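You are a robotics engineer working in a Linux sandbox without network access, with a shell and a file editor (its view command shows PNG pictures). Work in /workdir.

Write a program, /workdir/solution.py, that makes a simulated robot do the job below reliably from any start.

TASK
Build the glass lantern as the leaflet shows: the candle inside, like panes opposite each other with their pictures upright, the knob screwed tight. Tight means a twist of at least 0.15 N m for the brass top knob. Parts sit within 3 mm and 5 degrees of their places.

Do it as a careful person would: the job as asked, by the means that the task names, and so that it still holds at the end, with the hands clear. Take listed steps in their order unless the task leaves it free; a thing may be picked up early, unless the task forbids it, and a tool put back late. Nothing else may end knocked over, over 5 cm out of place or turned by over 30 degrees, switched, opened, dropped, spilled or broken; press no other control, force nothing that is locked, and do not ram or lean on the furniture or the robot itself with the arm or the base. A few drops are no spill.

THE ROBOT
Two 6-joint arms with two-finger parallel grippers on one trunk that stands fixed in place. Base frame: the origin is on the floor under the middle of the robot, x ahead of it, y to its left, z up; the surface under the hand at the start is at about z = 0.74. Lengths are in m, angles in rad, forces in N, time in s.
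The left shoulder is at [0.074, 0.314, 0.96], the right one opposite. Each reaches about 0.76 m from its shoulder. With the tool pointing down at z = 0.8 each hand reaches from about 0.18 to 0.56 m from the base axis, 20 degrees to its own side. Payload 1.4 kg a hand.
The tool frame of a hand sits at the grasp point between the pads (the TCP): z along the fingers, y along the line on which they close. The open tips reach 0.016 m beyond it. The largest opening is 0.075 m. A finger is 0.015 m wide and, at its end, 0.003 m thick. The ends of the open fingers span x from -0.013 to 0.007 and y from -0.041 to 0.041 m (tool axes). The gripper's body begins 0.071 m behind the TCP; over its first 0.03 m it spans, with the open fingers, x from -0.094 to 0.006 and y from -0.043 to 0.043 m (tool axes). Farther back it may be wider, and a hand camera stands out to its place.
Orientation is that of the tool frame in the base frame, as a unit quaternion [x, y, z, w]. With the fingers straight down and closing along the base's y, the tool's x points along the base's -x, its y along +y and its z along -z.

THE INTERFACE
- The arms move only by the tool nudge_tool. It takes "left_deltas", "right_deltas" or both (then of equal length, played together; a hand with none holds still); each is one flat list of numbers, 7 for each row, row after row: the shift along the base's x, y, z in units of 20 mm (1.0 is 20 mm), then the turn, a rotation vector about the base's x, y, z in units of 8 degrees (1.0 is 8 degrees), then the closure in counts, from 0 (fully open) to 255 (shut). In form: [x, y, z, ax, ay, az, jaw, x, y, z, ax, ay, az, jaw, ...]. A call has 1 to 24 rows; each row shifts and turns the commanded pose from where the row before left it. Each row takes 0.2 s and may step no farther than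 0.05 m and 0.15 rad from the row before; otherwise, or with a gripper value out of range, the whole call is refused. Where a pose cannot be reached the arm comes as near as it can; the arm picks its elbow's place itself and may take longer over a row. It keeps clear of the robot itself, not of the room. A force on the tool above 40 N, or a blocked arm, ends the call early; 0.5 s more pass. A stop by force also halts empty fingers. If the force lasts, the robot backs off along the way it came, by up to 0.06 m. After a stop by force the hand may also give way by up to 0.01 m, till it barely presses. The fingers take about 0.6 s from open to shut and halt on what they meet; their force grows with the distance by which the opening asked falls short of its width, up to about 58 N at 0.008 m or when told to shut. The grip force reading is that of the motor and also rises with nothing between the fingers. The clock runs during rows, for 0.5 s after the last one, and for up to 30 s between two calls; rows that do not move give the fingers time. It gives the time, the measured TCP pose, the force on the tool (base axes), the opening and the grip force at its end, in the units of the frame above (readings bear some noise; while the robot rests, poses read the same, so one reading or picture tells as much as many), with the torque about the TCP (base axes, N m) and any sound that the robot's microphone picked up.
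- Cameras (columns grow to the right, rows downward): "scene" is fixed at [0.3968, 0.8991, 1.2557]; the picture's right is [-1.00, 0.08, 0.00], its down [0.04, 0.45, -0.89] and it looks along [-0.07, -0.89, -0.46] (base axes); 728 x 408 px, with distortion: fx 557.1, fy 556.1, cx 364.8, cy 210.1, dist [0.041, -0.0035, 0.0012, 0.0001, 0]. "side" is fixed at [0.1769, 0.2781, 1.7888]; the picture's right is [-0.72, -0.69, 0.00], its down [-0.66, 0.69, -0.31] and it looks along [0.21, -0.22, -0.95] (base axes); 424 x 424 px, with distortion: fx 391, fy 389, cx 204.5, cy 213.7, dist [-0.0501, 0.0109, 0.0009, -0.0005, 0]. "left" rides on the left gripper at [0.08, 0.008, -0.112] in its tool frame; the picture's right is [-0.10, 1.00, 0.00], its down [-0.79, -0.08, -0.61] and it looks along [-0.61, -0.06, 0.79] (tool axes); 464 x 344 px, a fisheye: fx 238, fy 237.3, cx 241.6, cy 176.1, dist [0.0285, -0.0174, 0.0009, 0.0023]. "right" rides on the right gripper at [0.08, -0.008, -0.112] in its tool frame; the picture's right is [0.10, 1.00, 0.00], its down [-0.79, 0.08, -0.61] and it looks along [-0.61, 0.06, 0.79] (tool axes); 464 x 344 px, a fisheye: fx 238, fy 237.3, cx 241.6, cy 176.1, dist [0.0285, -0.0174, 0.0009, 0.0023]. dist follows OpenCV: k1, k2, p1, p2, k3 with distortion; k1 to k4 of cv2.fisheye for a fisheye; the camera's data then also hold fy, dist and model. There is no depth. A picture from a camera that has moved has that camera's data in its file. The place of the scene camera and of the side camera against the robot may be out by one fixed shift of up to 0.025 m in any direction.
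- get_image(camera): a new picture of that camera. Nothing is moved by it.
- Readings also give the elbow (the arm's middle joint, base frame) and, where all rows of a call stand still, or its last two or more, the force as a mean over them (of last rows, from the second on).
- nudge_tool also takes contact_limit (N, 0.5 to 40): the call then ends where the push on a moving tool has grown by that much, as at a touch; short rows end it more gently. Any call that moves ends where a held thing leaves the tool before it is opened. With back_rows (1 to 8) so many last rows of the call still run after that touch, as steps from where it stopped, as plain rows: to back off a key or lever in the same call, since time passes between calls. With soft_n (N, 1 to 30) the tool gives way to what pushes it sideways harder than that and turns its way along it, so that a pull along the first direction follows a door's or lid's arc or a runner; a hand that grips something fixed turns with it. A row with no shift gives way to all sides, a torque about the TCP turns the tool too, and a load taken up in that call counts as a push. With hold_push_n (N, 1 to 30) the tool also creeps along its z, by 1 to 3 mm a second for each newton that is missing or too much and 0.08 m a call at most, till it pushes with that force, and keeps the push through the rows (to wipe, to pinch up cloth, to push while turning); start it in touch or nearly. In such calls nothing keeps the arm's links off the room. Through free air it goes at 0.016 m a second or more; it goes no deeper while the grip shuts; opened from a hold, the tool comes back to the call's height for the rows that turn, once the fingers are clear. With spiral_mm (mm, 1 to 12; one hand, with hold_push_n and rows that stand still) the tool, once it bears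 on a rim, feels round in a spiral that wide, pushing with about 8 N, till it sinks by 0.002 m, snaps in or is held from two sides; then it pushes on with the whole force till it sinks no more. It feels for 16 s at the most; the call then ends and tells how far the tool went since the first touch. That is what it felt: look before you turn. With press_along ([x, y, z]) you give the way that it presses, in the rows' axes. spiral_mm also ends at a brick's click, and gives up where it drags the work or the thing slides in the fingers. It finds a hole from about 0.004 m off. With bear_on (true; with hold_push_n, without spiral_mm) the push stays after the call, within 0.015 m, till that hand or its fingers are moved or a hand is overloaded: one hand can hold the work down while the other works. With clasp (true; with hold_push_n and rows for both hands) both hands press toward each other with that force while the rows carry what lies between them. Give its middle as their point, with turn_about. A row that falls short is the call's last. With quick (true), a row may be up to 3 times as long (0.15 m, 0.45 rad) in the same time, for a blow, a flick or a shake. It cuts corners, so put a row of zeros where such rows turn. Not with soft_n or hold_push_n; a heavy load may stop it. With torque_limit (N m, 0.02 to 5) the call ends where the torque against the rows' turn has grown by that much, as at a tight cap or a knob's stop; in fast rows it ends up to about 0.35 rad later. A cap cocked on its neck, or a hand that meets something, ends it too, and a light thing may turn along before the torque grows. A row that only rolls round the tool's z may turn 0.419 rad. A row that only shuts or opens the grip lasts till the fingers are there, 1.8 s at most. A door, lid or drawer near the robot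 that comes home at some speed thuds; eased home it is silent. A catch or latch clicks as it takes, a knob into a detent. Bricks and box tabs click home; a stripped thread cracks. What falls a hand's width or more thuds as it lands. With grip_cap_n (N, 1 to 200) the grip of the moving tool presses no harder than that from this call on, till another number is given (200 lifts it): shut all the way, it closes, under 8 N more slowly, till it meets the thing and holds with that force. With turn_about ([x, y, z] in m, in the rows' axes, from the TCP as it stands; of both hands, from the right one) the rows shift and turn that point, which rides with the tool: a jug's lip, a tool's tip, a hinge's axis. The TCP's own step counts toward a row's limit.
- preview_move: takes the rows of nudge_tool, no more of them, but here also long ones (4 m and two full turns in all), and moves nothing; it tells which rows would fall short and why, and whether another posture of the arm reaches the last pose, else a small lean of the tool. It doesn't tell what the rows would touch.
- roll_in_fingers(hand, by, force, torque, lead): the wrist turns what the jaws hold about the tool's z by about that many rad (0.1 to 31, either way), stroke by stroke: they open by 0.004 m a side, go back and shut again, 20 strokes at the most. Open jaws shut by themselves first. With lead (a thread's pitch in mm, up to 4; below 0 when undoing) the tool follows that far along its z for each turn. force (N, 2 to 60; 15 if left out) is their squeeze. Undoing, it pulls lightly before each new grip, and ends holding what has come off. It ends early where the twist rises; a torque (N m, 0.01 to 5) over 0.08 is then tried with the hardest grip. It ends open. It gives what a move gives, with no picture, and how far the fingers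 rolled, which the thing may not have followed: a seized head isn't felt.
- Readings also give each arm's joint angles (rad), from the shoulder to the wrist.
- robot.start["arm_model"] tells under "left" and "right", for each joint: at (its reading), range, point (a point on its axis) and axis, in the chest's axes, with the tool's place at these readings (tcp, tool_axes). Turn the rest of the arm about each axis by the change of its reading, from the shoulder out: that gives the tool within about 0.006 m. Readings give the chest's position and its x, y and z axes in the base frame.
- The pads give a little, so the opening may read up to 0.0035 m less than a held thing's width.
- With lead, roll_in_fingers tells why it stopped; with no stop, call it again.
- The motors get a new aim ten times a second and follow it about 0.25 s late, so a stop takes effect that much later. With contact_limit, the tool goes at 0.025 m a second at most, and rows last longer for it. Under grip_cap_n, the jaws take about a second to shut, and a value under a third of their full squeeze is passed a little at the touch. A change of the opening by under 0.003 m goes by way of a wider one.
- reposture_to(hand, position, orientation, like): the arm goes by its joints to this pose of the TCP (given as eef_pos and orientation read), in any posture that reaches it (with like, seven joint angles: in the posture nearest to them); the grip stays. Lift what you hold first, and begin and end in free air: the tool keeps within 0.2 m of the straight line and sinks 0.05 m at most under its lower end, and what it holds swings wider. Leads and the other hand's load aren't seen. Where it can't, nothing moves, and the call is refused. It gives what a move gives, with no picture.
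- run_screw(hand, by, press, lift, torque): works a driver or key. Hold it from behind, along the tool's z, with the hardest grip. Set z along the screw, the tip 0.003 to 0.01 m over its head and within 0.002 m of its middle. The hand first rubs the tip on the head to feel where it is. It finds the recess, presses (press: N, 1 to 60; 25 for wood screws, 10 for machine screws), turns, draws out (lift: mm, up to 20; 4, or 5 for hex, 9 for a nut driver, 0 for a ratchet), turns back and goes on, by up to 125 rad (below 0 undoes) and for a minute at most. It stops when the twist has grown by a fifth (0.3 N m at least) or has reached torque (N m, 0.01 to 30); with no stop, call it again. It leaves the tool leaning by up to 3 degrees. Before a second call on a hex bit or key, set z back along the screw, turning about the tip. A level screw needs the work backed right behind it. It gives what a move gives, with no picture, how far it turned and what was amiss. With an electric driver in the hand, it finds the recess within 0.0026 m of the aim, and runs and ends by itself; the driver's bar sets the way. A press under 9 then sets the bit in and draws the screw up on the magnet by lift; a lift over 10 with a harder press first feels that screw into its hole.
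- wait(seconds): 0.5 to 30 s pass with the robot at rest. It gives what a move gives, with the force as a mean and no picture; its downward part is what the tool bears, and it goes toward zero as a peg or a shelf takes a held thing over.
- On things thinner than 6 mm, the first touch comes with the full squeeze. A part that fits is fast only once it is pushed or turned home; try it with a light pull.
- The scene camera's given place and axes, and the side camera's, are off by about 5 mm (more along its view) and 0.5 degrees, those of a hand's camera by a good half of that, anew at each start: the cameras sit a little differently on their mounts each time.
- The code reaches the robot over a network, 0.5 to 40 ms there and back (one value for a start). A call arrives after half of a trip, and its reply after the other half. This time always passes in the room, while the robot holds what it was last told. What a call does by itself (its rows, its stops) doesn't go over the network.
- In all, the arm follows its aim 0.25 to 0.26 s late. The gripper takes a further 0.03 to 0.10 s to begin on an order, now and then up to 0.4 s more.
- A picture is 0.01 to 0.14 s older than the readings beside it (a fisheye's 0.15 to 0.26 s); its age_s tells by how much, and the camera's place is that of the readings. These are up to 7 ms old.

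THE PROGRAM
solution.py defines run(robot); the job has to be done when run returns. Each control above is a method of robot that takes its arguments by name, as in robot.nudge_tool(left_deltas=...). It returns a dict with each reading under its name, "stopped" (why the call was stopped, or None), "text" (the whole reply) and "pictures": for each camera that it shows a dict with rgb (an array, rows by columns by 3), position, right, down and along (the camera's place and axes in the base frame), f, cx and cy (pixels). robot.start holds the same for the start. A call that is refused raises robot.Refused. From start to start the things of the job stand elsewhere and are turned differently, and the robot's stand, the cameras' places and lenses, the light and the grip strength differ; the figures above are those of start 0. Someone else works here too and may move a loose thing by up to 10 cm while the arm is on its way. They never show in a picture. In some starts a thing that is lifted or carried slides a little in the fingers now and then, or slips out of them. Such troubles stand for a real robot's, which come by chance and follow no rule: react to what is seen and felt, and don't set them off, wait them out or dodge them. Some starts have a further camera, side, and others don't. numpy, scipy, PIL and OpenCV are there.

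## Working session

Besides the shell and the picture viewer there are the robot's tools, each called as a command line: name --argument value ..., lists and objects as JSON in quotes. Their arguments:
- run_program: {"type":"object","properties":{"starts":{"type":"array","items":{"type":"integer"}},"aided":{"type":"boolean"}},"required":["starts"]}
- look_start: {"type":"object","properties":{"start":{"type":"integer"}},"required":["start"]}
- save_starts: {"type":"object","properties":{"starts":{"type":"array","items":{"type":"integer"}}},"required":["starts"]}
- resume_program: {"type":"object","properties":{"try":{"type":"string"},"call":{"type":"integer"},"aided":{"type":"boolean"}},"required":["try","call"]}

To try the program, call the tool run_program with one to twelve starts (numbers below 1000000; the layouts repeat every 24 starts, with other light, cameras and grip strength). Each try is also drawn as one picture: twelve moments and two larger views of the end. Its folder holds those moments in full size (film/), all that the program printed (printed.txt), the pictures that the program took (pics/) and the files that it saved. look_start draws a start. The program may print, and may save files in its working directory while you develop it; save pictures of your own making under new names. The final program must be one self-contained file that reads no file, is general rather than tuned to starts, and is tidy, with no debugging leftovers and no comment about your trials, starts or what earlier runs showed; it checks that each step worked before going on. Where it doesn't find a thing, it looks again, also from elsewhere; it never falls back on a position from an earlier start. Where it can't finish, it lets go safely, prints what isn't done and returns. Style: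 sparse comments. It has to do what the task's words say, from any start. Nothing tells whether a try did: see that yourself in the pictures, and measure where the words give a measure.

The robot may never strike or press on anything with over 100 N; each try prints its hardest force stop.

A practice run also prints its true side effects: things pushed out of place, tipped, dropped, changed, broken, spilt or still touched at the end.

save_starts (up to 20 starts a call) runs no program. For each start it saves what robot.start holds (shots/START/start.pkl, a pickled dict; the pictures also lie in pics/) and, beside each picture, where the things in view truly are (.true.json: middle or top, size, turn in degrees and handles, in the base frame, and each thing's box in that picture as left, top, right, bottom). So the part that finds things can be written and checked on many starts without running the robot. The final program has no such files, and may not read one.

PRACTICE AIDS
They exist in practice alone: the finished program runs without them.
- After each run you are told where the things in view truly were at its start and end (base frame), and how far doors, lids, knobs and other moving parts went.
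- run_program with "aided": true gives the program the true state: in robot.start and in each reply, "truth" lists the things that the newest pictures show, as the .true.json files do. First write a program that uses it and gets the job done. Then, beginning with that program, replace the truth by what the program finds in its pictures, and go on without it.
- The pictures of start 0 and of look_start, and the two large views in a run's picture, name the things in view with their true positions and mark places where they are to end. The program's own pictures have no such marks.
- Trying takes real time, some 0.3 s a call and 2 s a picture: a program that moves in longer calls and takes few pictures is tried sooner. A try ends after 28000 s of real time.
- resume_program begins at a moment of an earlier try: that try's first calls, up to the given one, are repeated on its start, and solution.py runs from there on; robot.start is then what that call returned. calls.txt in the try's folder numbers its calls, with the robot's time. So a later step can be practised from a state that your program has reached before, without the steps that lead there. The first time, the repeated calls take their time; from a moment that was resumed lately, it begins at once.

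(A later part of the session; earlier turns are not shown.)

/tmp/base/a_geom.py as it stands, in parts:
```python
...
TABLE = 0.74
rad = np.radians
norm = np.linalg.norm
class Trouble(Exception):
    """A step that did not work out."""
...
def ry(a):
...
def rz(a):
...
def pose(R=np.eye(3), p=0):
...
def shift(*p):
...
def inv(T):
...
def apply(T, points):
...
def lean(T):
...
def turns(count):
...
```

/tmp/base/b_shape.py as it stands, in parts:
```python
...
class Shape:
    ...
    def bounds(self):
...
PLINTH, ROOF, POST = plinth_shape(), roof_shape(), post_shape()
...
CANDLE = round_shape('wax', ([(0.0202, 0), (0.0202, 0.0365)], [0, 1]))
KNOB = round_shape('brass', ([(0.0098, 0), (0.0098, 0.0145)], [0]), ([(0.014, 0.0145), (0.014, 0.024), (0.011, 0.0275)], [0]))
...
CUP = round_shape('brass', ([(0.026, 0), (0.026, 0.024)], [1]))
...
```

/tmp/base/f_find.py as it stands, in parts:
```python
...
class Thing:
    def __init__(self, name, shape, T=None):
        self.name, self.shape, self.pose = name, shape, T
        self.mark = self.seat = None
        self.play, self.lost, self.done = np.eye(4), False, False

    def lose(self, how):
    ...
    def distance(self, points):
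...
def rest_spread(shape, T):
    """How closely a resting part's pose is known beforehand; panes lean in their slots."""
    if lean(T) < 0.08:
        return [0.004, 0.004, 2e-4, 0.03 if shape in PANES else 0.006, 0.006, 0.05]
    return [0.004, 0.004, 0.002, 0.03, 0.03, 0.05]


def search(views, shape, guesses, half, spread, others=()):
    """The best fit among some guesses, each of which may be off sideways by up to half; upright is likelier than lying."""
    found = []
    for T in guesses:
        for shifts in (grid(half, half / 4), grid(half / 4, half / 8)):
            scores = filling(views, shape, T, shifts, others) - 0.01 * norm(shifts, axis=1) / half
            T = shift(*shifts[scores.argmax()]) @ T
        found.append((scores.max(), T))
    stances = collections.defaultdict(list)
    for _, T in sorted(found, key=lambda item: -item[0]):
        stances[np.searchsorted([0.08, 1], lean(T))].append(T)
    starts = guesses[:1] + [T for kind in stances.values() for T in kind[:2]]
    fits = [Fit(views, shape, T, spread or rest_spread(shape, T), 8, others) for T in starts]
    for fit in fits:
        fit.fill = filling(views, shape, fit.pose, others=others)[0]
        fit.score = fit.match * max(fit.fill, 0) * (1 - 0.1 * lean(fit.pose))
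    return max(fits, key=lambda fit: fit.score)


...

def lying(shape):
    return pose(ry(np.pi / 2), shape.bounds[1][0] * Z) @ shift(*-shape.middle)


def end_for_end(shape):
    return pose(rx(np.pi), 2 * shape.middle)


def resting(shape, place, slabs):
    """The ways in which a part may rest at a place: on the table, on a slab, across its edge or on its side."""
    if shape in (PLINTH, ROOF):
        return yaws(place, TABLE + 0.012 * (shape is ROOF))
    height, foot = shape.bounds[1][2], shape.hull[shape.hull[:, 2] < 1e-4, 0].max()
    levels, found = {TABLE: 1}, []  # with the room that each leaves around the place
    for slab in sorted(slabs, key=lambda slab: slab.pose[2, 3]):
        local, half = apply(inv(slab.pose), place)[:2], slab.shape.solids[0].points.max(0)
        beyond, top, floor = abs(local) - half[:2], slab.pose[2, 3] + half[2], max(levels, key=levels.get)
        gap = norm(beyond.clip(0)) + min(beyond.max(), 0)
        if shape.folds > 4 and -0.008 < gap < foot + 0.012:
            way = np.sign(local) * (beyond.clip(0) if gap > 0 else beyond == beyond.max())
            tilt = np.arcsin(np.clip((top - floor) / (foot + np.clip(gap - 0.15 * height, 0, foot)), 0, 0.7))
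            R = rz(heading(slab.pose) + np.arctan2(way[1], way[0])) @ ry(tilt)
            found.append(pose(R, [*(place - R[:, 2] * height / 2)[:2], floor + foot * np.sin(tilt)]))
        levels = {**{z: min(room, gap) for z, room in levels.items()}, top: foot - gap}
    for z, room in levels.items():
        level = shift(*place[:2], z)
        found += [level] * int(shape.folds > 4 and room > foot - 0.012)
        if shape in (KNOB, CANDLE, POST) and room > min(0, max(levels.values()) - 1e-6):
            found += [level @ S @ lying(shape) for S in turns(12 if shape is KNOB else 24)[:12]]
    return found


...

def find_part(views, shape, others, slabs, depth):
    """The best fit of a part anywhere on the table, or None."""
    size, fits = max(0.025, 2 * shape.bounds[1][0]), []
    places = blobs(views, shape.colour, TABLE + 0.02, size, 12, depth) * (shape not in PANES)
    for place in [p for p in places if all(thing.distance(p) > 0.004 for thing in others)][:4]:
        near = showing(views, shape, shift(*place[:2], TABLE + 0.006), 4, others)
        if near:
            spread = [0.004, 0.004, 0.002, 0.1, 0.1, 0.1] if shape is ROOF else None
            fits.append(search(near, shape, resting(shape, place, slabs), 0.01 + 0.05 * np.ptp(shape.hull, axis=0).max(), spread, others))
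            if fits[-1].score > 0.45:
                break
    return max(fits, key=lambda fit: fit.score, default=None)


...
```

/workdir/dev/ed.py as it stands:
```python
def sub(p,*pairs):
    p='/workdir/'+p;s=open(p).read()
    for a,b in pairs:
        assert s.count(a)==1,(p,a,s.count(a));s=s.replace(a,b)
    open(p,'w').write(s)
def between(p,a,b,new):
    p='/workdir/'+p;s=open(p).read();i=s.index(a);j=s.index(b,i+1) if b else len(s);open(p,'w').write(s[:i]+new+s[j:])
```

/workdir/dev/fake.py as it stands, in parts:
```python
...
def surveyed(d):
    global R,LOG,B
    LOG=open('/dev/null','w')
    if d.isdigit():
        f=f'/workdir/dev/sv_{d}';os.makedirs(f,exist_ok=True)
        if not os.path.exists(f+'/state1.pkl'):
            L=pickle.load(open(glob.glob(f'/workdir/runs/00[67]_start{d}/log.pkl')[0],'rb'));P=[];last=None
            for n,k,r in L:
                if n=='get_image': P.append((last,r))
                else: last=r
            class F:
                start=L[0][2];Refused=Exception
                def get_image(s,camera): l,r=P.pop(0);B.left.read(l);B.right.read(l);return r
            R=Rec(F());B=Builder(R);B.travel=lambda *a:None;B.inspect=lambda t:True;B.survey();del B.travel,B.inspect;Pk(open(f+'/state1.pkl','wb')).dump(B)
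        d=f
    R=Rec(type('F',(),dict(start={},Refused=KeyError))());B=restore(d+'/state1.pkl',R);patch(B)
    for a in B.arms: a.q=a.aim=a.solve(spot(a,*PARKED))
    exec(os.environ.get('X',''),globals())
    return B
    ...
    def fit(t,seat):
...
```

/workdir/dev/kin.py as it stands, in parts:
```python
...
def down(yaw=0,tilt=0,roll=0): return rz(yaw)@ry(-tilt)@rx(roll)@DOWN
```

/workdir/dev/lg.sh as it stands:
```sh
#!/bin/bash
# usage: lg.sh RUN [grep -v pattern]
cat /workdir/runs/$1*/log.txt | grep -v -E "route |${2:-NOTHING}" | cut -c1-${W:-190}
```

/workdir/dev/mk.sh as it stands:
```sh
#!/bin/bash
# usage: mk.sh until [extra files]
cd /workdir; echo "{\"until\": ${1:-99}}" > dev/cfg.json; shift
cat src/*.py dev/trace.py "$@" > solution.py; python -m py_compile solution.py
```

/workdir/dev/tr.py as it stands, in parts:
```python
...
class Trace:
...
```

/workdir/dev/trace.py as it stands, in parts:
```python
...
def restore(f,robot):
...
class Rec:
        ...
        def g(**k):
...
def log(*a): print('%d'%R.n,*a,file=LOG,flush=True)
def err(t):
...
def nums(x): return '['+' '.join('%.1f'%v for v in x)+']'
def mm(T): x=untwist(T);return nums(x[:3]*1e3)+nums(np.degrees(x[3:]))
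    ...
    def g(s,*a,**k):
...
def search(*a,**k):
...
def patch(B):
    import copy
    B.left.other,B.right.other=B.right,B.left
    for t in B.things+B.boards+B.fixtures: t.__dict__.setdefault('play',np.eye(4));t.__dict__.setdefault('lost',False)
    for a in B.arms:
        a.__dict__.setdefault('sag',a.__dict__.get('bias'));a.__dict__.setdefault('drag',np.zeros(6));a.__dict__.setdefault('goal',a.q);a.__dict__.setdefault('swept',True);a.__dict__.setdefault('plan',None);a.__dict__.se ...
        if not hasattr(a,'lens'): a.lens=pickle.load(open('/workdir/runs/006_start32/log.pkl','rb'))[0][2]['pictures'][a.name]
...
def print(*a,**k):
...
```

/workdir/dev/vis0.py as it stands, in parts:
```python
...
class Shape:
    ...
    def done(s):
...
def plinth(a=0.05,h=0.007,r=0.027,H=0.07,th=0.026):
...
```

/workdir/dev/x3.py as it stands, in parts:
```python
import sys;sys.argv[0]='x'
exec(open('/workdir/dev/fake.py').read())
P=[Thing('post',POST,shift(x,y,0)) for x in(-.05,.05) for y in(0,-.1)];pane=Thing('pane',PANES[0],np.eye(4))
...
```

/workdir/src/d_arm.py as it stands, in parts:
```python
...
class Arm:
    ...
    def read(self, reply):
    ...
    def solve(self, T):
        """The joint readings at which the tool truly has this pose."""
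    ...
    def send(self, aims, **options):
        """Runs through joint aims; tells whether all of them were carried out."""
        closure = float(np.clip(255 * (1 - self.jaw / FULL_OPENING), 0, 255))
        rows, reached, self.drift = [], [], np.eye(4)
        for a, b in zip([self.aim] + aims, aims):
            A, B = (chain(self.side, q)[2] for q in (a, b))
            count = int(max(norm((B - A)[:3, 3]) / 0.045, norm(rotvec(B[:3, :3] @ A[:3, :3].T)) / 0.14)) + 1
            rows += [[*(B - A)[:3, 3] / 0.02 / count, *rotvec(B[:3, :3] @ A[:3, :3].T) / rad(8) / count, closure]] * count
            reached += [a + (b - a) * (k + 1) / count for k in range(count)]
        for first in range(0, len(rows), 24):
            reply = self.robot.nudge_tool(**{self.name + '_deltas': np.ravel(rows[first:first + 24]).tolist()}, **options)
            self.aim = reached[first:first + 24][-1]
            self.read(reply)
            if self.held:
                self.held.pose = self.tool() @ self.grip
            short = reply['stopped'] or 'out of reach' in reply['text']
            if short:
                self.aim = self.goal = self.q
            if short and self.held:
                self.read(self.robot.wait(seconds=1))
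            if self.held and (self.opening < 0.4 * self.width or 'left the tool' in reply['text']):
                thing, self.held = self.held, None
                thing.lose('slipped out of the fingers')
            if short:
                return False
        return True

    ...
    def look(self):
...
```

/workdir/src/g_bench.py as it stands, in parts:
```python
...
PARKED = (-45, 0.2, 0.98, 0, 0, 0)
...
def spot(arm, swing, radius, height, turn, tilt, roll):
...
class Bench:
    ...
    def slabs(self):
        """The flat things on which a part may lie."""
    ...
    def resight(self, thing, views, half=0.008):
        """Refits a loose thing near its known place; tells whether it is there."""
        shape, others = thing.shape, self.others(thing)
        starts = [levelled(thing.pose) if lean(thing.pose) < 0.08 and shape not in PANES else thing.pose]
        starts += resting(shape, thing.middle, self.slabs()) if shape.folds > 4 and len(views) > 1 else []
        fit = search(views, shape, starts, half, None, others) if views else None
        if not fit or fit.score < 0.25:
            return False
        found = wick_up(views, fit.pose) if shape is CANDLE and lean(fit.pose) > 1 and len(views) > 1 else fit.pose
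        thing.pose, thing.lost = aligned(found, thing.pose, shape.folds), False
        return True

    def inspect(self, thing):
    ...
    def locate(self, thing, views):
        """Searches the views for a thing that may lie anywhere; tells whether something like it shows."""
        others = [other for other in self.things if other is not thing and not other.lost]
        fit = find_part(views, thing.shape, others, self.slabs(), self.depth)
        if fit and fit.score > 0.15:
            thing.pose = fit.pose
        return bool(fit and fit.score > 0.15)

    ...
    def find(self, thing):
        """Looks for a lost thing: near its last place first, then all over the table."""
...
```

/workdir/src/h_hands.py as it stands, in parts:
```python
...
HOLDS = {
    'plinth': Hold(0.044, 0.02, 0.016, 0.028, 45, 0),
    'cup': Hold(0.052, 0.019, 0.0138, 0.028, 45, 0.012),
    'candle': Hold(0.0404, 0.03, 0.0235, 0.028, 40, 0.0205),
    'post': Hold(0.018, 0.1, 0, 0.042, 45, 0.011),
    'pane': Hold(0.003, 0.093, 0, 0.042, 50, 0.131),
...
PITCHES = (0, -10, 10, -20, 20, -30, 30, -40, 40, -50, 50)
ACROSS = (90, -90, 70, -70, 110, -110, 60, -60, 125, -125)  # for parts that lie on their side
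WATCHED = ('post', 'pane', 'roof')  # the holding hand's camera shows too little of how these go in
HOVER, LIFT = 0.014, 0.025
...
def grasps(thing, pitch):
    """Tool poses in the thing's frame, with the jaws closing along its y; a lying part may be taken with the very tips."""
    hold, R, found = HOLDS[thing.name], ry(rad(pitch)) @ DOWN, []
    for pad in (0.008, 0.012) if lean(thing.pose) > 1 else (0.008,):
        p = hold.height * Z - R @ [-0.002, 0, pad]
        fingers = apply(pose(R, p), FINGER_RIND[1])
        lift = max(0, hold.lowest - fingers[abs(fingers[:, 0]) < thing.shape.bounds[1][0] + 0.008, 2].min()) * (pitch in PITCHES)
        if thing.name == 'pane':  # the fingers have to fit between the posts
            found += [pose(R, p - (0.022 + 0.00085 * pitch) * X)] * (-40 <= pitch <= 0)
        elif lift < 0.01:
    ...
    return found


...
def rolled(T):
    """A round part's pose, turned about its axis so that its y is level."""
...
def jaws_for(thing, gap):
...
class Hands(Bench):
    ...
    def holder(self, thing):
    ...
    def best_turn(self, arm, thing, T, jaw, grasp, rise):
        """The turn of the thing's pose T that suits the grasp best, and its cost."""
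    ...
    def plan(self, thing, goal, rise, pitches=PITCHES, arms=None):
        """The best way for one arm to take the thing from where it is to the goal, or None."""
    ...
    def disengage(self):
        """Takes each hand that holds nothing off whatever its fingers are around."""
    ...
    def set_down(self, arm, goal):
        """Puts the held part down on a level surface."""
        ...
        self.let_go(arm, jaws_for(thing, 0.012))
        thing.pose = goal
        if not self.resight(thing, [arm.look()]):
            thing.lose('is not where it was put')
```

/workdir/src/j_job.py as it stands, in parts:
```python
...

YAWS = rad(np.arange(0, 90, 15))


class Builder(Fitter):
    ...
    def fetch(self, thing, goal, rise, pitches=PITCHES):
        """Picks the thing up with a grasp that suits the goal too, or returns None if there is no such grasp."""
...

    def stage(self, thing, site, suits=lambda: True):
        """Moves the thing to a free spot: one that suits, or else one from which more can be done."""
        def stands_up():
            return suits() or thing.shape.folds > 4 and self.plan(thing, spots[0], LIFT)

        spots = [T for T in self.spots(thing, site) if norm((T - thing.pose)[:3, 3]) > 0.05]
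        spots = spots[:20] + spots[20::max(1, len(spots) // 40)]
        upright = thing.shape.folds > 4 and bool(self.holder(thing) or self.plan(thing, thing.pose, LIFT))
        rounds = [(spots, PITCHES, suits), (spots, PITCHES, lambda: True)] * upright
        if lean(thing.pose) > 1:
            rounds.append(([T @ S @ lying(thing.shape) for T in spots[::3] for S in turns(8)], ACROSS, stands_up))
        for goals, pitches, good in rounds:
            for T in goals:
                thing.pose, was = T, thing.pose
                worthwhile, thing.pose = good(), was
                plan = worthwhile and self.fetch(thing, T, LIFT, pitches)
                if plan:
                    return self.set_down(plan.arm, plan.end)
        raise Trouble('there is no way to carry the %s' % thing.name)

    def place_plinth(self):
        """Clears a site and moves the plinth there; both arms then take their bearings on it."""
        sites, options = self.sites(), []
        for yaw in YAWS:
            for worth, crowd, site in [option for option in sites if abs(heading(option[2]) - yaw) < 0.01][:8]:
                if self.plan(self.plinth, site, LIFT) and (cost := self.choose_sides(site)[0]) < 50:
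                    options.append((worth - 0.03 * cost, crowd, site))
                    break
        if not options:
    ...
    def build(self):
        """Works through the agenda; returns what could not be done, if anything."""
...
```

```bash
cd /workdir; python - <<'E'
exec(open('/workdir/dev/ed.py').read())
sub('src/f_find.py',('''        self.play, self.lost, self.done = np.eye(4), False, False
''','''        self.play, self.lost, self.fallen, self.done = np.eye(4), False, False, False
'''),
('''    if lean(T) < 0.08:
        return [0.004, 0.004, 2e-4''','''    if abs(T[2, 2]) > np.cos(0.08):
        return [0.004, 0.004, 2e-4'''),
('np.searchsorted([0.08, 1], lean(T))','np.searchsorted([0.08, 1, 2.5], lean(T))'),
('(1 - 0.1 * lean(fit.pose))','(1 - 0.1 * min(1.6, lean(fit.pose)))'),
('''def resting(shape, place, slabs):
    """The ways in which a part may rest at a place: on the table, on a slab, across its edge or on its side."""''','''def resting(shape, place, slabs, fallen=False):
    """The ways in which a part may rest at a place: on the table, on a slab, across its edge, on its side or upside down."""'''),
('''        found += [level] * int(shape.folds > 4 and room > foot - 0.012)
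        if shape in (KNOB, CANDLE, POST) and room''','''        found += [level, level @ end_for_end(shape)][:1 + fallen] * int(shape.folds > 4 and room > foot - 0.012)
        if (shape in (KNOB, CANDLE, POST) or shape is CUP and fallen) and room'''),
('''def find_part(views, shape, others, slabs, depth):
    """The best fit of a part anywhere on the table, or None."""
    size, fits = max(0.025, 2 * shape.bounds[1][0]), []
''','''def find_part(views, thing, others, slabs, depth):
    """The best fit of a part anywhere on the table, or None."""
    shape, fits = thing.shape, []
    size = max(0.025, 2 * shape.bounds[1][0])
'''),
('''            fits.append(search(near, shape, resting(shape, place, slabs), 0.01''','''            guesses = resting(shape, place, slabs, thing.fallen)
            fits.append(search(near, shape, guesses, 0.01'''),
('all(thing.distance(p) > 0.004 for thing in others)','all(other.distance(p) > 0.004 for other in others)'))
sub('src/g_bench.py',('find_part(views, thing.shape, others','find_part(views, thing, others'),
('resting(shape, thing.middle, self.slabs()) if','resting(shape, thing.middle, self.slabs(), thing.fallen) if'),
('shape is CANDLE and lean(fit.pose) > 1 and len(views) > 1','shape is CANDLE and 1 < lean(fit.pose) < 2.5 and len(views) > 1'))
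sub('src/d_arm.py',('''                thing, self.held = self.held, None
''','''                thing, self.held = self.held, None
                thing.fallen = True
'''))
sub('src/h_hands.py',('125, -125)  # for parts that lie on their side','125, -125, 135, -135, 145, -145)  # for parts that have toppled'),
('''    for pad in (0.008, 0.012) if lean(thing.pose) > 1 else (0.008,):
        p = hold.height * Z''','''    height = min(hold.height, thing.shape.bounds[1][2] - 0.012) if lean(thing.pose) > 2.5 else hold.height
    for pad in (0.008, 0.012) if lean(thing.pose) > 1 else (0.008,):
        p = height * Z'''))
sub('dev/trace.py',("t.__dict__.setdefault('lost',False)","t.__dict__.setdefault('lost',False);t.__dict__.setdefault('fallen',False)"))
E
cat > dev/x4.py <<'E'

def experiment(s):
    def put(t,kind,pitches):
        spots=s.spots(t,s.plinth.pose)
        for T in spots[::2]:
            for S in turns(8) if kind=='lying' else turns(1):
                G=T@S@(lying(t.shape) if kind=='lying' else end_for_end(t.shape))
                if kind=='lying':
                    t.pose,was=G,t.pose;ok=s.plan(t,spots[0]@end_for_end(t.shape),LIFT,(135,-135,125,-125,145,-145));t.pose=was
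                    if not ok: continue
                p=s.fetch(t,G,LIFT,pitches)
                if p: return s.set_down(p.arm,p.end)
        raise Trouble('no way '+kind)
    for t in [getattr(s,n) for n in XP]:
        try:
            log('X',t.name);put(t,'lying',(50,-50,40,-40,60,-60));log('X lying',err(t));put(t,'inv',(135,-135,125,-125,145,-145));log('X inverted',err(t))
            t.pose=t.pose@end_for_end(t.shape);t.fallen=t.lost=True;s.find(t);log('X found',err(t))
            if lean(t.pose)<1: t.pose=t.pose@end_for_end(t.shape)
            t.fallen=False
            for _ in range(3):
                if lean(t.pose)>.2: s.stage(t,s.plinth.pose);log('X staged',err(t))
            t.fallen=True;s.inspect(t);log('X final',err(t))
        except Trouble as e:
            log('X trouble',e);s.disengage()
            for a in s.arms:
                if a.held: s.set_down(a,a.plan.start)
XP=('knob','cup','cowl','candle')
Builder.build=experiment
E
dev/mk.sh 99 dev/x4.py; cat > /tmp/x4.py <<'E'
import sys;sys.argv=['x']
exec(open('/workdir/dev/fake.py').read())
LOG=open('/dev/null','w')
R=Rec(type('F',(),dict(start={},Refused=KeyError))())
B=restore('/workdir/runs/037_start68/state2.pkl',R);patch(B);R.truth=[]
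for a in B.arms: a.q=a.aim=a.solve(spot(a,*PARKED))
def pick(t,p): print('%s:%s%.0f/%.1f'%(t.name[:4],p.arm.name[0],np.degrees(np.arctan2(-p.grasp[0,2],-p.grasp[2,2]))+.01,p.cost));B.cur=t;a=p.arm;a.held,a.plan,a.grip=t,p,inv(p.grasp)
def sd(arm,g): arm.held=None;B.cur.pose=g;print('->%.2f,%.2f lean %.0f'%(*g[:2,3],np.degrees(lean(g))),time.process_time())
B.pick,B.set_down,B.find,B.inspect=pick,sd,lambda t:0,lambda t:0
LOG=sys.stdout;B.build()
E
OMP_NUM_THREADS=1 timeout 550 python /tmp/x4.py
```

```text
0 X knob
0 X trouble no way lying
0 X cup
0 X trouble no way lying
0 X cowl
0 X trouble no way lying
0 X candle
0 X trouble no way lying
```

```bash
cd /workdir; python - <<'E'
exec(open('/workdir/dev/ed.py').read())
sub('dev/x4.py',("log('X',t.name);put","log('X',t.name);h=HOLDS[t.name];HOLDS[t.name]=h._replace(height=t.shape.bounds[1][2]/2*(t.name!='cowl')+.003*(t.name=='cowl'),lowest=0);put"),
("log('X inverted',err(t))","log('X inverted',err(t));HOLDS[t.name]=h"))
E
dev/mk.sh 99 dev/x4.py; cat > /tmp/x5.py <<'E'
exec(open('/tmp/x4.py').read().replace('LOG=sys.stdout;B.build()',''))
for n in XP:
    t=getattr(B,n);sp=B.spots(t,B.plinth.pose);print(n,len(sp),mm(sp[0]));was=t.pose
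    for nm,T in (('up',sp[0]),('inv',sp[0]@end_for_end(t.shape)),('lie',sp[0]@lying(t.shape))):
        t.pose=T;o=[]
        for p in (0,30,-30,40,-40,50,-50,60,-60,70,-70,90,-90,110,-110,125,-125,135,-135,145,-145):
            for g in grasps(t,p):
                c=min(B.best_turn(a,t,rolled(U) if nm!='up' else U,jaws_for(t,.016),g,LIFT)[0] for a in B.arms for U in ([T] if nm!='lie' else [sp[0]@S@lying(t.shape) for S in turns(8)]))
                if c<99: o.append('%d'%p)
        print('  ',nm,*o)
    t.pose=was
E
OMP_NUM_THREADS=1 timeout 550 python /tmp/x5.py
```

```text
knob 179 [219.5 -110.0 740.0][0.0 0.0 0.0]
   up 0 30 -30 -40
   inv 135 145 145 -145 -145
   lie 50 50 60 60 -60 -60 70 70 -70 -70 90 90 -90 -90 110 110 -110 -110 125 125 -125 -125 -135 -135
cup 100 [231.5 -110.0 740.0][0.0 0.0 0.0]
   up 0 30 -30 -40
   inv 145 145
   lie 50 50 -50 60 60 -60 -60 70 70 -70 -70 90 90 -90 -90 110 110 -110 -110 125 125 -125 -125 -135 -135
cowl 86 [233.4 -110.0 740.0][0.0 0.0 0.0]
   up 0 30 -30 -40
   inv 145 145
   lie 50 50 -50 60 60 -60 -60 70 70 -70 -70 90 90 -90 -90 110 110 -110 -110 125 125 -125 -125 -135 -135
candle 134 [225.7 -110.0 740.0][0.0 0.0 0.0]
   up 0 30 -30 40 -40 -50
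   inv 135 145 145
   lie 50 50 60 60 -60 -60 70 70 -70 -70 90 90 -90 -90 110 110 -110 -110 -125 -125 -135 -135
```

```bash
cd /workdir; cat > /tmp/x5.py <<'E'
exec(open('/tmp/x4.py').read().replace('LOG=sys.stdout;B.build()',''))
B.things=[];B.boards=[]
for n in XP:
    t=getattr(B,n)
    for x,y in ((.25,-.1),(.33,-.1),(.41,-.1),(.49,-.2),(.55,-.3)):
      s0=shift(x,y,TABLE);out=[]
      for nm,T,P in (('up',s0,(40,45,50,-40,-45,-50,-55,-60)),('inv',s0@end_for_end(t.shape),(120,125,130,135,140,-130,-135,-140)),('lie',s0@lying(t.shape),(40,45,50,-45,-50,-55,-60,120,125,130,135,-130,-135,-140))):
        t.pose=T;o=[]
        for p in P:
            if any(B.best_turn(a,t,rolled(U) if nm!='up' else U,jaws_for(t,.016),g,LIFT)[0]<99 for g in grasps(t,p) for a in B.arms for U in ([T] if nm!='lie' else [s0@S@lying(t.shape) for S in turns(8)])): o.append('%d'%p)
        out+=[nm+':']+o
      print(n,x,y,*out)
E
OMP_NUM_THREADS=1 timeout 550 python /tmp/x5.py
```

```text
knob 0.25 -0.1 up: 40 -40 -45 inv: 135 140 lie: 45 50 -55 -60 120 125 -130 -135
knob 0.33 -0.1 up: 40 -40 -45 inv: 135 140 lie: 45 50 -55 -60 120 125 -130 -135
knob 0.41 -0.1 up: 40 -40 -45 inv: 135 140 lie: 45 50 -55 -60 120 125 -130 -135
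knob 0.49 -0.2 up: 40 -40 -45 inv: 135 140 lie: 45 50 -55 -60 120 125 -130 -135
knob 0.55 -0.3 up: 40 -40 -45 inv: 135 140 lie: 45 50 -55 -60 120 125 -130 -135
cup 0.25 -0.1 up: 40 -40 -45 -50 inv: 135 140 lie: 40 45 50 -45 -50 -55 -60 120 125 130 135 -130 -135 -140
cup 0.33 -0.1 up: 40 -40 -45 -50 inv: 135 140 lie: 40 45 50 -45 -50 -55 -60 120 125 130 135 -130 -135 -140
cup 0.41 -0.1 up: 40 -40 -45 -50 inv: 135 140 lie: 40 45 50 -45 -50 -55 -60 120 125 130 135 -130 -135 -140
cup 0.49 -0.2 up: 40 -40 -45 -50 inv: 135 140 lie: 40 45 50 -45 -50 -55 -60 120 125 130 135 -130 -135 -140
cup 0.55 -0.3 up: 40 -40 -45 -50 inv: 135 140 lie: 40 45 50 -55 -60 120 125 130 -130 -135 -140
cowl 0.25 -0.1 up: -40 inv: 135 140 lie: 40 45 50 -45 -50 -55 -60 120 125 130 135 -130 -135 -140
cowl 0.33 -0.1 up: -40 inv: 135 140 lie: 40 45 50 -45 -50 -55 -60 120 125 130 135 -130 -135 -140
cowl 0.41 -0.1 up: -40 inv: 135 140 lie: 40 45 50 -45 -50 -55 -60 120 125 130 135 -130 -135 -140
cowl 0.49 -0.2 up: -40 inv: 135 140 lie: 40 45 50 -45 -50 -55 -60 120 125 130 135 -130 -135 -140
cowl 0.55 -0.3 up: -40 inv: 135 140 lie: 40 45 50 -50 -55 -60 120 125 130 -130 -135 -140
candle 0.25 -0.1 up: 40 45 -40 -45 -50 inv: 135 140 lie: 40 45 50 -50 -55 -60 120 125 130 -130 -135 -140
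candle 0.33 -0.1 up: 40 45 -40 -45 -50 inv: 135 140 lie: 40 45 50 -50 -55 -60 120 125 130 -130 -135 -140
candle 0.41 -0.1 up: 40 45 -40 -45 -50 inv: 135 140 lie: 40 45 50 -50 -55 -60 120 125 130 -130 -135 -140
candle 0.49 -0.2 up: 40 45 -40 -45 -50 inv: 135 140 lie: 40 45 50 -50 -55 -60 120 125 130 -130 -135 -140
candle 0.55 -0.3 up: 40 45 -40 -45 -50 inv: 135 140 lie: 40 45 50 -55 -60 120 125 130 -130 -135 -140
```

```bash
cd /workdir; python - <<'E'
exec(open('/workdir/dev/ed.py').read())
between('src/f_find.py','def lying(shape):','def end_for_end','''def tipped(shape, degrees):
    """The pose of a part tipped by so much, with its middle above the origin and its lowest point on the level."""
    T = pose(ry(rad(degrees))) @ shift(*-shape.middle)
    return shift(0, 0, -apply(T, shape.hull)[:, 2].min()) @ T


def settled(shape, T):
    """Where a round part comes to rest that is let go at a slant."""
    level = pose(rz(np.arctan2(T[1, 2], T[0, 2])), [*apply(T, shape.middle)[:2], apply(T, shape.hull)[:, 2].min()])
    return level @ tipped(shape, 90 * round(2 * lean(T) / np.pi))


''')
sub('src/f_find.py',('''            found += [level @ S @ lying(shape) for S in turns(12 if shape is KNOB else 24)[:12]]
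''','''            found += [level @ S @ tipped(shape, 90) for S in turns(12 if shape is KNOB else 24)[:12]]
            found += [level @ S @ tipped(shape, 74) for S in turns(12) if shape is KNOB and fallen]  # on its head and its foot
'''))
between('src/j_job.py','    def stage(self','    def place_plinth','''    def stage(self, thing, site, suits=lambda: True):
        """Moves the thing to a free spot: one that suits, or else one from which more can be done.

        The hand cannot lie flat enough for a full quarter turn, so a toppled part is let go at a slant and rocks the rest of the way."""
        def slanted(degrees):
            return [T @ S @ tipped(thing.shape, degrees) for T in spots[::3] for S in turns(8)]

        def rises():
            return thing.shape.folds > 4 and bool(self.plan(thing, thing.pose, LIFT))

        spots = [T for T in self.spots(thing, site) if norm((T - thing.pose)[:3, 3]) > 0.05]
        spots, rounds = spots[:20] + spots[20::max(1, len(spots) // 40)], []
        toppled, inverted = lean(thing.pose) > 1, lean(thing.pose) > 2.5
        if rises() or thing.shape.folds > 4 and self.holder(thing):
            rounds += [(spots, PITCHES, suits), (spots, PITCHES, None)] * (not toppled) + [(slanted(SLANT), PITCHES, None)]
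        if toppled:
            rounds += [(slanted(90 + SLANT * inverted), ACROSS, lambda: rises() or suits())] + [(slanted(180), ACROSS, None)] * inverted
        for goals, pitches, good in rounds:
            for T in goals:
                thing.pose, was = settled(thing.shape, T), thing.pose
                worthwhile, thing.pose = not good or good(), was
                plan = worthwhile and self.fetch(thing, T, LIFT, pitches)
                if plan:
                    return self.set_down(plan.arm, plan.end)
        raise Trouble('there is no way to carry the %s' % thing.name)

''')
sub('src/j_job.py',('''YAWS = rad(np.arange(0, 90, 15))
''','''YAWS = rad(np.arange(0, 90, 15))
SLANT = 14
'''))
sub('src/h_hands.py',('135, -135, 145, -145)','135, -135, 140, 155, 180)'),
('''        thing.pose = goal
        if not self.resight(thing, [arm.look()]):
''','''        rocks = thing.shape.folds > 4 and lean(goal) > 0.1
        thing.pose = settled(thing.shape, goal) if rocks else goal
        if not (self.inspect(thing) if rocks else self.resight(thing, [arm.look()])):
'''))
E
grep -n "lying(" src/*.py
cat > dev/x4.py <<'E'

def experiment(s):
    def put(t,deg,pitches,good=None):
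        spots=s.spots(t,s.plinth.pose)
        for T in spots[::4]:
            for S in turns(8):
                G=T@S@tipped(t.shape,deg)
                if good:
                    t.pose,was=settled(t.shape,G),t.pose;ok=s.plan(t,t.pose,LIFT,good);t.pose=was
                    if not ok: continue
                p=s.fetch(t,G,LIFT,pitches)
                if p: return s.set_down(p.arm,p.end)
        raise Trouble('no way %d'%deg)
    for t in [getattr(s,n) for n in XP]:
        try:
            t.fallen=True
            log('X',t.name);h=HOLDS[t.name];HOLDS[t.name]=h._replace(height={'knob':.017,'cup':.012,'cowl':.006,'candle':.022}[t.name]);put(t,76,(40,-40),(125,));log('X lying',err(t))
            if t.name=='candle': HOLDS[t.name]=h._replace(height=.016)
            try: put(t,166,(125,120))
            except Trouble as e:
                if 'where it was put' not in str(e): raise
            log('X inverted',err(t));HOLDS[t.name]=h
            t.pose=settled(t.shape,t.pose)
            if lean(t.pose)>2.5: t.pose=t.pose@end_for_end(t.shape)
            t.lost=True;s.find(t);log('X found',err(t))
            if lean(t.pose)<1: t.pose=t.pose@end_for_end(t.shape)
            for _ in range(3):
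                if lean(t.pose)>.2: s.stage(t,s.plinth.pose);log('X staged',err(t))
            s.inspect(t);log('X final',err(t))
        except Trouble as e:
            log('X trouble',e);s.disengage()
            for a in s.arms:
                if a.held: s.set_down(a,a.plan.start)
XP=('knob','cup','cowl','candle')
Builder.build=experiment
E
dev/mk.sh 99 dev/x4.py; sed -i 's/B.cur.pose=g;/B.cur.pose=settled(B.cur.shape,g);/' /tmp/x4.py; OMP_NUM_THREADS=1 timeout 550 python /tmp/x4.py
```

```text
0 X knob
knob:r-40/2.1
->0.48,0.02 lean 76 1.502593053
0 X lying 
knob:l125/3.7
->0.22,-0.11 lean 166 1.788151223
0 X inverted 
0 X found 
knob:r135/4.2
->0.26,-0.10 lean 104 3.347744631
0 X staged 
knob:r-70/1.7
->0.31,-0.07 lean 90 3.772895962
0 X staged 
knob:r-70/1.7
->0.21,-0.11 lean 90 4.188562791
0 X staged 
0 X final 
0 X cup
0 X trouble no way 76
0 X cowl
cowl:r40/1.2
->0.38,-0.06 lean 76 7.598629266
0 X lying 
cowl:l120/2.7
->0.37,-0.07 lean 166 7.850432326
0 X inverted 
0 X found 
cowl:l140/4.7
->0.43,-0.07 lean 104 8.492206187
0 X staged 
cowl:r-90/2.0
->0.37,-0.07 lean 90 8.791577013
0 X staged 
cowl:r-90/2.0
->0.41,-0.07 lean 90 9.107720377
0 X staged 
0 X final 
0 X candle
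0 X trouble no way 76
```

```bash
cd /workdir; cat > /tmp/x5.py <<'E'
exec(open('/tmp/x4.py').read().replace('LOG=sys.stdout;B.build()',''))
print([(n,nums(getattr(B,n).pose[:3,3]*1e3)) for n in XP])
B.things=[];B.boards=[]
for n in XP:
    t=getattr(B,n)
    for x,y in ((.33,-.1),):
      s0=shift(x,y,TABLE);out=[]
      for deg,as_,P in ((14,90,PITCHES),(90,90,PITCHES),(76,0,PITCHES),(104,180,ACROSS),(180,180,ACROSS)):
        t.pose=s0@tipped(t.shape,as_);o=[]
        for p in P:
            o+=['%d%s'%(p,'ab'[i]) for i,g in enumerate(grasps(t,p)) if any(B.best_turn(a,t,s0@S@tipped(t.shape,deg),jaws_for(t,.016),g,LIFT)[0]<99 for a in B.arms for S in turns(8))]
        print(n,deg,*o)
E
OMP_NUM_THREADS=1 timeout 550 python /tmp/x5.py
```

```text
[('knob', '[561.5 -258.8 739.9]'), ('cup', '[304.9 -414.8 747.9]'), ('cowl', '[390.4 -382.4 750.4]'), ('candle', '[467.4 -368.2 750.7]')]
knob 14 0a 0b -10a -10b 10a 10b -20a -20b 20a 20b -30a -30b 30a 30b -40a -40b 40a 40b -50a -50b 50a 50b
knob 90 50a 50b
knob 76 30a -40a 40a -50a 50a
knob 104 90a 90b -90a -90b 70a 70b -70a -70b 110a 110b -110a -110b 60a 60b 125a 125b -125a -125b 135a 135b -135a -135b 140a 140b
knob 180 135b 140a 140b 155a 155b 180a 180b
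cup 14 0a 0b -10a -10b 10a 10b -20a -20b 20a 20b -30a -30b 30a 30b -40a -40b 40a 40b -50a -50b 50a 50b
cup 90 40a 40b -50a -50b 50a 50b
cup 76 -30a 30a -40a 40a -50a 50a
cup 104 90a 90b -90a -90b 70a 70b -70a -70b 110a 110b -110a -110b 60a 60b -60a -60b 125a 125b -125a -125b 135a 135b -135a -135b 140a 140b
cup 180 135b 140a 140b 155a 155b 180a 180b
cowl 14 0a 0b -10a -10b 10a 10b -20a -20b 20a 20b -30a -30b 30a 30b -40a -40b 40a 40b -50a -50b 50a 50b
cowl 90 40a 40b -50a -50b 50a 50b
cowl 76 -30a 30a -40a 40a -50a 50a
cowl 104 90a 90b -90a -90b 70a 70b -70a -70b 110a 110b -110a -110b 60a 60b -60a -60b 125a 125b -125a -125b 135a 135b -135a -135b 140a 140b
cowl 180 135b 140a 140b 155a 155b 180a 180b
candle 14 0a 0b -10a -10b 10a 10b -20a -20b 20a 20b -30a -30b 30a 30b -40a -40b 40a 40b -50a -50b 50a 50b
candle 90 40b -50a -50b 50a 50b
candle 76 30a -40a 40a -50a 50a
candle 104 90a 90b -90a -90b 70a 70b -70a -70b 110a 110b -110a -110b 60a 60b -60b 125a 125b -125a -125b 135a 135b -135a -135b 140a 140b
candle 180 135b 140a 140b 155a 155b 180a 180b
```

```bash
cd /workdir; python - <<'E'
exec(open('/workdir/dev/ed.py').read())
sub('dev/x4.py',("s.stage(t,s.plinth.pose);log('X staged'","s.stage(t,s.plinth.pose,lambda:False);log('X staged'"),("            t.fallen=True\n","            if t.name in('cup','candle'): s.stage(t,s.plinth.pose,lambda:t.pose[0,3]>.33)\n            t.fallen=True\n"))
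E
dev/mk.sh 99 dev/x4.py;  OMP_NUM_THREADS=1 timeout 550 python /tmp/x4.py | tr '\n' ' '; grep "STEP 1 " runs/037_start68/log.txt
```

```text
0 X knob knob:r-40/2.1 ->0.48,0.02 lean 76 1.423610122 0 X lying  knob:l125/3.7 ->0.22,-0.11 lean 166 1.695511336 0 X inverted  0 X found  knob:l135/4.1 ->0.33,-0.08 lean 104 3.135698168 0 X staged  knob:l50/2.0 ->0.22,-0.11 lean 14 3.828420077 0 X staged  0 X final  cup:r0/0.5 ->0.35,-0.07 lean 0 4.009612727 0 X cup 0 X trouble no way 76 0 X cowl cowl:r40/1.3 ->0.49,0.02 lean 76 7.258513205 0 X lying  cowl:l120/2.8 ->0.49,0.01 lean 166 7.587646485 0 X inverted  0 X found  cowl:r135/3.1 ->0.43,-0.06 lean 104 8.568346007 0 X staged  cowl:l40/1.6 ->0.49,0.01 lean 14 8.932255527 0 X staged  0 X final  cand:r0/0.5 ->0.43,-0.05 lean 0 9.118395382 0 X candle 0 X trouble no way 76 84 STEP 1 done; resume at call 83 clock 174 cpu 14
```

```bash
cd /workdir; sed -i "s/\[t.name\]);put(t,76/[t.name],lowest=.002);put(t,76/; s/h._replace(height=.016)/h._replace(height=.016,lowest=.002)/" dev/x4.py; dev/mk.sh 99 dev/x4.py;  OMP_NUM_THREADS=1 timeout 550 python /tmp/x4.py | tr '\n' ' '
```

```text
0 X knob knob:r-40/2.3 ->0.48,0.02 lean 76 1.763127456 0 X lying  knob:l125/3.7 ->0.22,-0.11 lean 166 2.102020487 0 X inverted  0 X found  knob:l135/4.1 ->0.33,-0.08 lean 104 3.8901776 0 X staged  knob:l50/2.0 ->0.22,-0.11 lean 14 4.768204784 0 X staged  0 X final  cup:r0/0.5 ->0.35,-0.07 lean 0 5.007044409 0 X cup cup:r-40/1.6 ->0.42,-0.06 lean 76 5.838127188 0 X lying  cup:r125/3.9 ->0.35,-0.07 lean 166 6.4200893 0 X inverted  0 X found  cup:r140/3.0 ->0.42,-0.08 lean 104 8.512419044 0 X staged  cup:l50/1.6 ->0.35,-0.07 lean 14 9.178366443 0 X staged  0 X final  0 X cowl cowl:r40/1.3 ->0.49,0.02 lean 76 9.560227723 0 X lying  cowl:l120/2.8 ->0.49,0.01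 lean 166 9.972232249 0 X inverted  0 X found  cowl:r135/3.1 ->0.43,-0.06 lean 104 11.240070082 0 X staged  cowl:l40/1.6 ->0.49,0.01 lean 14 11.700802294 0 X staged  0 X final  cand:r0/0.5 ->0.43,-0.05 lean 0 11.943463194 0 X candle cand:r-40/1.2 ->0.23,-0.19 lean 76 12.227755402 0 X lying  cand:r125/3.3 ->0.23,-0.17 lean 166 12.687699563 0 X inverted  0 X found  cand:r140/3.3 ->0.44,-0.06 lean 104 14.922762961 0 X staged  cand:r50/1.9 ->0.22,-0.17 lean 14 15.847151897 0 X staged  0 X final  
```

resume_program --try "037_start68" --call 83 --aided true

```text
start 68: the program ran to its end; ended at 377 s after 118 calls; force stops 0; side effects: none; picture: runs/038_start68/film.png
truly, at the start (base frame, m): lantern plinth middle [0.317, 0.058, 0.753], turned -37.0 degrees; grooved post middle [0.303, 0.233, 0.818], turned -85.0 degrees; grooved post middle [0.367, 0.238, 0.818], turned -85.0 degrees; grooved post middle [0.431, 0.243, 0.818], turned -85.0 degrees; grooved post middle [0.495, 0.249, 0.818], turned -85.0 degrees; sand dollar pane middle [0.361, 0.358, 0.805], turned -85.0 degrees; starfish pane middle [0.297, 0.353, 0.805], turned -85.0 degrees; starfish pane middle [0.424, 0.363, 0.805], turned -85.0 degrees; sand dollar pane middle [0.488, 0.368, 0.805], turned -85.0 degrees; brass candle cup middle [0.303, -0.415, 0.759], turned 132.0 degrees; stub candle middle [0.464, -0.367, 0.77], turned 173.0 degrees; lantern roof middle [0.365, -0.2, 0.781], turned 167.0 degrees; copper cowl middle [0.387, -0.382, 0.76], turned 22.0 degrees; brass top knob middle [0.56, -0.261, 0.754], turned 60.0 degrees; roof board middle [0.398, -0.28, 0.746], turned -90.0 degrees; pane board middle [0.393, 0.321, 0.749], turned -85.0 degrees
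truly, at the end (base frame, m): lantern plinth middle [0.309, 0.062, 0.753], turned -75.0 degrees; grooved post middle [0.303, 0.233, 0.818], turned -85.0 degrees; grooved post middle [0.367, 0.238, 0.818], turned -85.0 degrees; grooved post middle [0.431, 0.243, 0.818], turned -85.0 degrees; grooved post middle [0.495, 0.249, 0.818], turned -85.0 degrees; sand dollar pane middle [0.361, 0.358, 0.805], turned -85.0 degrees; starfish pane middle [0.297, 0.353, 0.805], turned -85.0 degrees; starfish pane middle [0.424, 0.363, 0.805], turned -85.0 degrees; sand dollar pane middle [0.488, 0.368, 0.805], turned -85.0 degrees; brass candle cup middle [0.237, -0.161, 0.752], turned -51.0 degrees; stub candle middle [0.446, -0.045, 0.758], turned 114.0 degrees; lantern roof middle [0.365, -0.201, 0.781], turned 167.0 degrees; copper cowl middle [0.342, -0.094, 0.748], turned 120.0 degrees; brass top knob middle [0.724, -0.312, 0.753], turned 74.0 degrees; pane board middle [0.393, 0.321, 0.749], turned -85.0 degrees; roof board middle [0.398, -0.28, 0.746], turned -90.0 degrees
ended
```

```bash
cd /workdir; W=150 dev/lg.sh 038
```

```text
83 RESUMED /workdir/runs/037_start68/state2.pkl 0.0
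83 X knob
83  pick knob right cost 2.34 pitch -40 lean 0
85   resight knob True m0.71 f0.83 n55 err[1.5 1.4 -0.6] t0/0 0.1s
87   resight knob True m0.63 f0.85 n57 err[1.3 1.1 -1.0] t0/0 0.1s
95   held knob m72 n42 g[-13.5 0.2 22.6][-0.0 -43.1 0.0] op26.4 err[3.3 6.7 -2.5] t3/1
96   !! nudge_tool stopped in row 9 (right hand): the held thing left the tool; the commanded pose is now the measured one | right joints allow a turn
97   !! wait None | 
97 X trouble the knob slipped out of the fingers
99  pick cup right cost 0.50 pitch -0 lean 0
102   resight cup True m0.75 f0.95 n139 err[1.6 -3.3 -0.8] t16/20 0.1s
104   resight cup True m0.70 f0.86 n137 err[1.9 -2.6 -2.1] t17/20 0.1s
112   held cup m62 n120 g[-1.7 0.1 29.8][0.1 0.0 0.0] op50.7 err[2.3 -2.6 -2.1] t17/19
115   held cup m63 n120 g[-1.7 0.1 29.8][0.1 0.0 0.0] op50.7 err[0.7 -0.6 -0.4] t0/3
121   resight cup True m0.70 f0.92 n138 err[0.8 -1.0 -0.1] t1/0 0.1s
121   set down at [351.5 -70.0 740.0]
121 X cup
121  pick cup right cost 2.25 pitch -40 lean 0
123   resight cup True m0.65 f0.91 n119 err[-1.4 -4.4 -0.6] t1/0 0.1s
125   resight cup True m0.56 f0.93 n115 err[-0.9 -3.1 -1.2] t1/0 0.1s
133   held cup m49 n92 g[-4.1 0.2 19.9][-0.3 -40.6 0.1] op51.0 err[-1.6 -2.4 -1.2] t1/1
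136   held cup m55 n92 g[-4.1 0.2 19.9][-0.3 -40.6 0.1] op51.0 err[-0.2 -1.0 1.9] t75/76
140   !! nudge_tool None | right hand out of reach, approached as far as the arm can: row 1 (row 1: the arm would meet the robot's body; short by 0.00
145   resight cup False m0.12 f0.23 n230 err[-5.5 51.0 14.2] t90/0 0.4s
145 X trouble the cup is not where it was put
145 X cowl
145  pick cowl right cost 1.22 pitch 40 lean 0
148   resight cowl True m0.77 f0.95 n82 err[1.8 -2.8 -1.9] t0/0 0.1s
150   resight cowl True m0.77 f0.95 n68 err[2.3 -1.6 -2.2] t0/0 0.1s
158   held cowl m86 n50 g[3.4 0.2 21.4][0.0 40.5 0.0] op54.6 err[2.6 -1.7 -1.9] t1/0
162   held cowl m76 n49 g[1.9 0.2 23.5][-0.0 38.5 -0.0] op53.5 err[2.2 1.3 -1.3] t73/75
173   resight cowl False m0.20 f0.35 n190 err[31.4 24.0 19.9] t90/180 0.2s
173 X trouble the cowl is not where it was put
173  pick candle right cost 0.66 pitch -0 lean 0
175   resight candle True m0.73 f0.95 n88 err[1.2 -0.6 -0.9] t0/0 0.1s
177   resight candle True m0.73 f0.94 n89 err[3.1 -0.9 -1.0] t0/0 0.1s
185   held candle m78 n60 g[-3.1 0.2 38.5][-0.1 0.2 -0.0] op39.3 err[2.3 -2.5 -1.4] t0/0
188   held candle m82 n61 g[-3.1 0.2 38.5][-0.1 0.2 -0.0] op39.3 err[-0.9 -1.0 -0.6] t1/0
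193   resight candle True m0.85 f0.95 n88 err[-1.7 -1.2 0.4] t0/0 0.1s
193   set down at [485.7 10.0 740.0]
193 X candle
193  pick candle left cost 1.27 pitch 40 lean 0
198   resight candle False m0.40 f0.09 n88 err[39.3 54.8 0.4] t0/0 0.1s
198 X trouble the candle is not where it was
201 END None
```

```bash
cd /workdir; python - <<'E'
import sys;sys.argv=['x'];exec(open('/workdir/dev/tr.py').read())
t=Trace('038');print([(c,[(x['name'][-6:],x['tilt']) for x in t.V[c]['truth'] if x['name'][-3:] in('cup','owl')]) for c in sorted(t.V) if c>135])
E
OMP_NUM_THREADS=1 python dev/tr.py 038 a 3 1.3 0 143r 145r 170r 173r 195r 198r 2>&1 | tail -1
```

```text
[(136, [('le cup', 76), ('r cowl', 0)]), (143, [('le cup', 0), ('r cowl', 0)]), (145, [('le cup', 0), ('r cowl', 0)]), (148, [('le cup', 0), ('r cowl', 0)]), (150, [('le cup', 0), ('r cowl', 0)]), (158, [('le cup', 0), ('r cowl', 0)]), (162, [('le cup', 0), ('r cowl', 75)]), (171, [('le cup', 0), ('r cowl', 180)]), (173, [('le cup', 0), ('r cowl', 180)]), (175, [('le cup', 0), ('r cowl', 180)]), (177, [('le cup', 0), ('r cowl', 180)]), (185, [('le cup', 0), ('r cowl', 180)]), (188, [('le cup', 0), ('r cowl', 180)]), (193, [('le cup', 0), ('r cowl', 180)]), (198, [('le cup', 0), ('r cowl', 180)])]
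KeyError: 170
```

```bash
cd /workdir; OMP_NUM_THREADS=1 python dev/tr.py 038 a 3 1.3 0 143r 150r 171r 173r 193r 198r 2>&1 | tail -1
```

```text
(no output)
```

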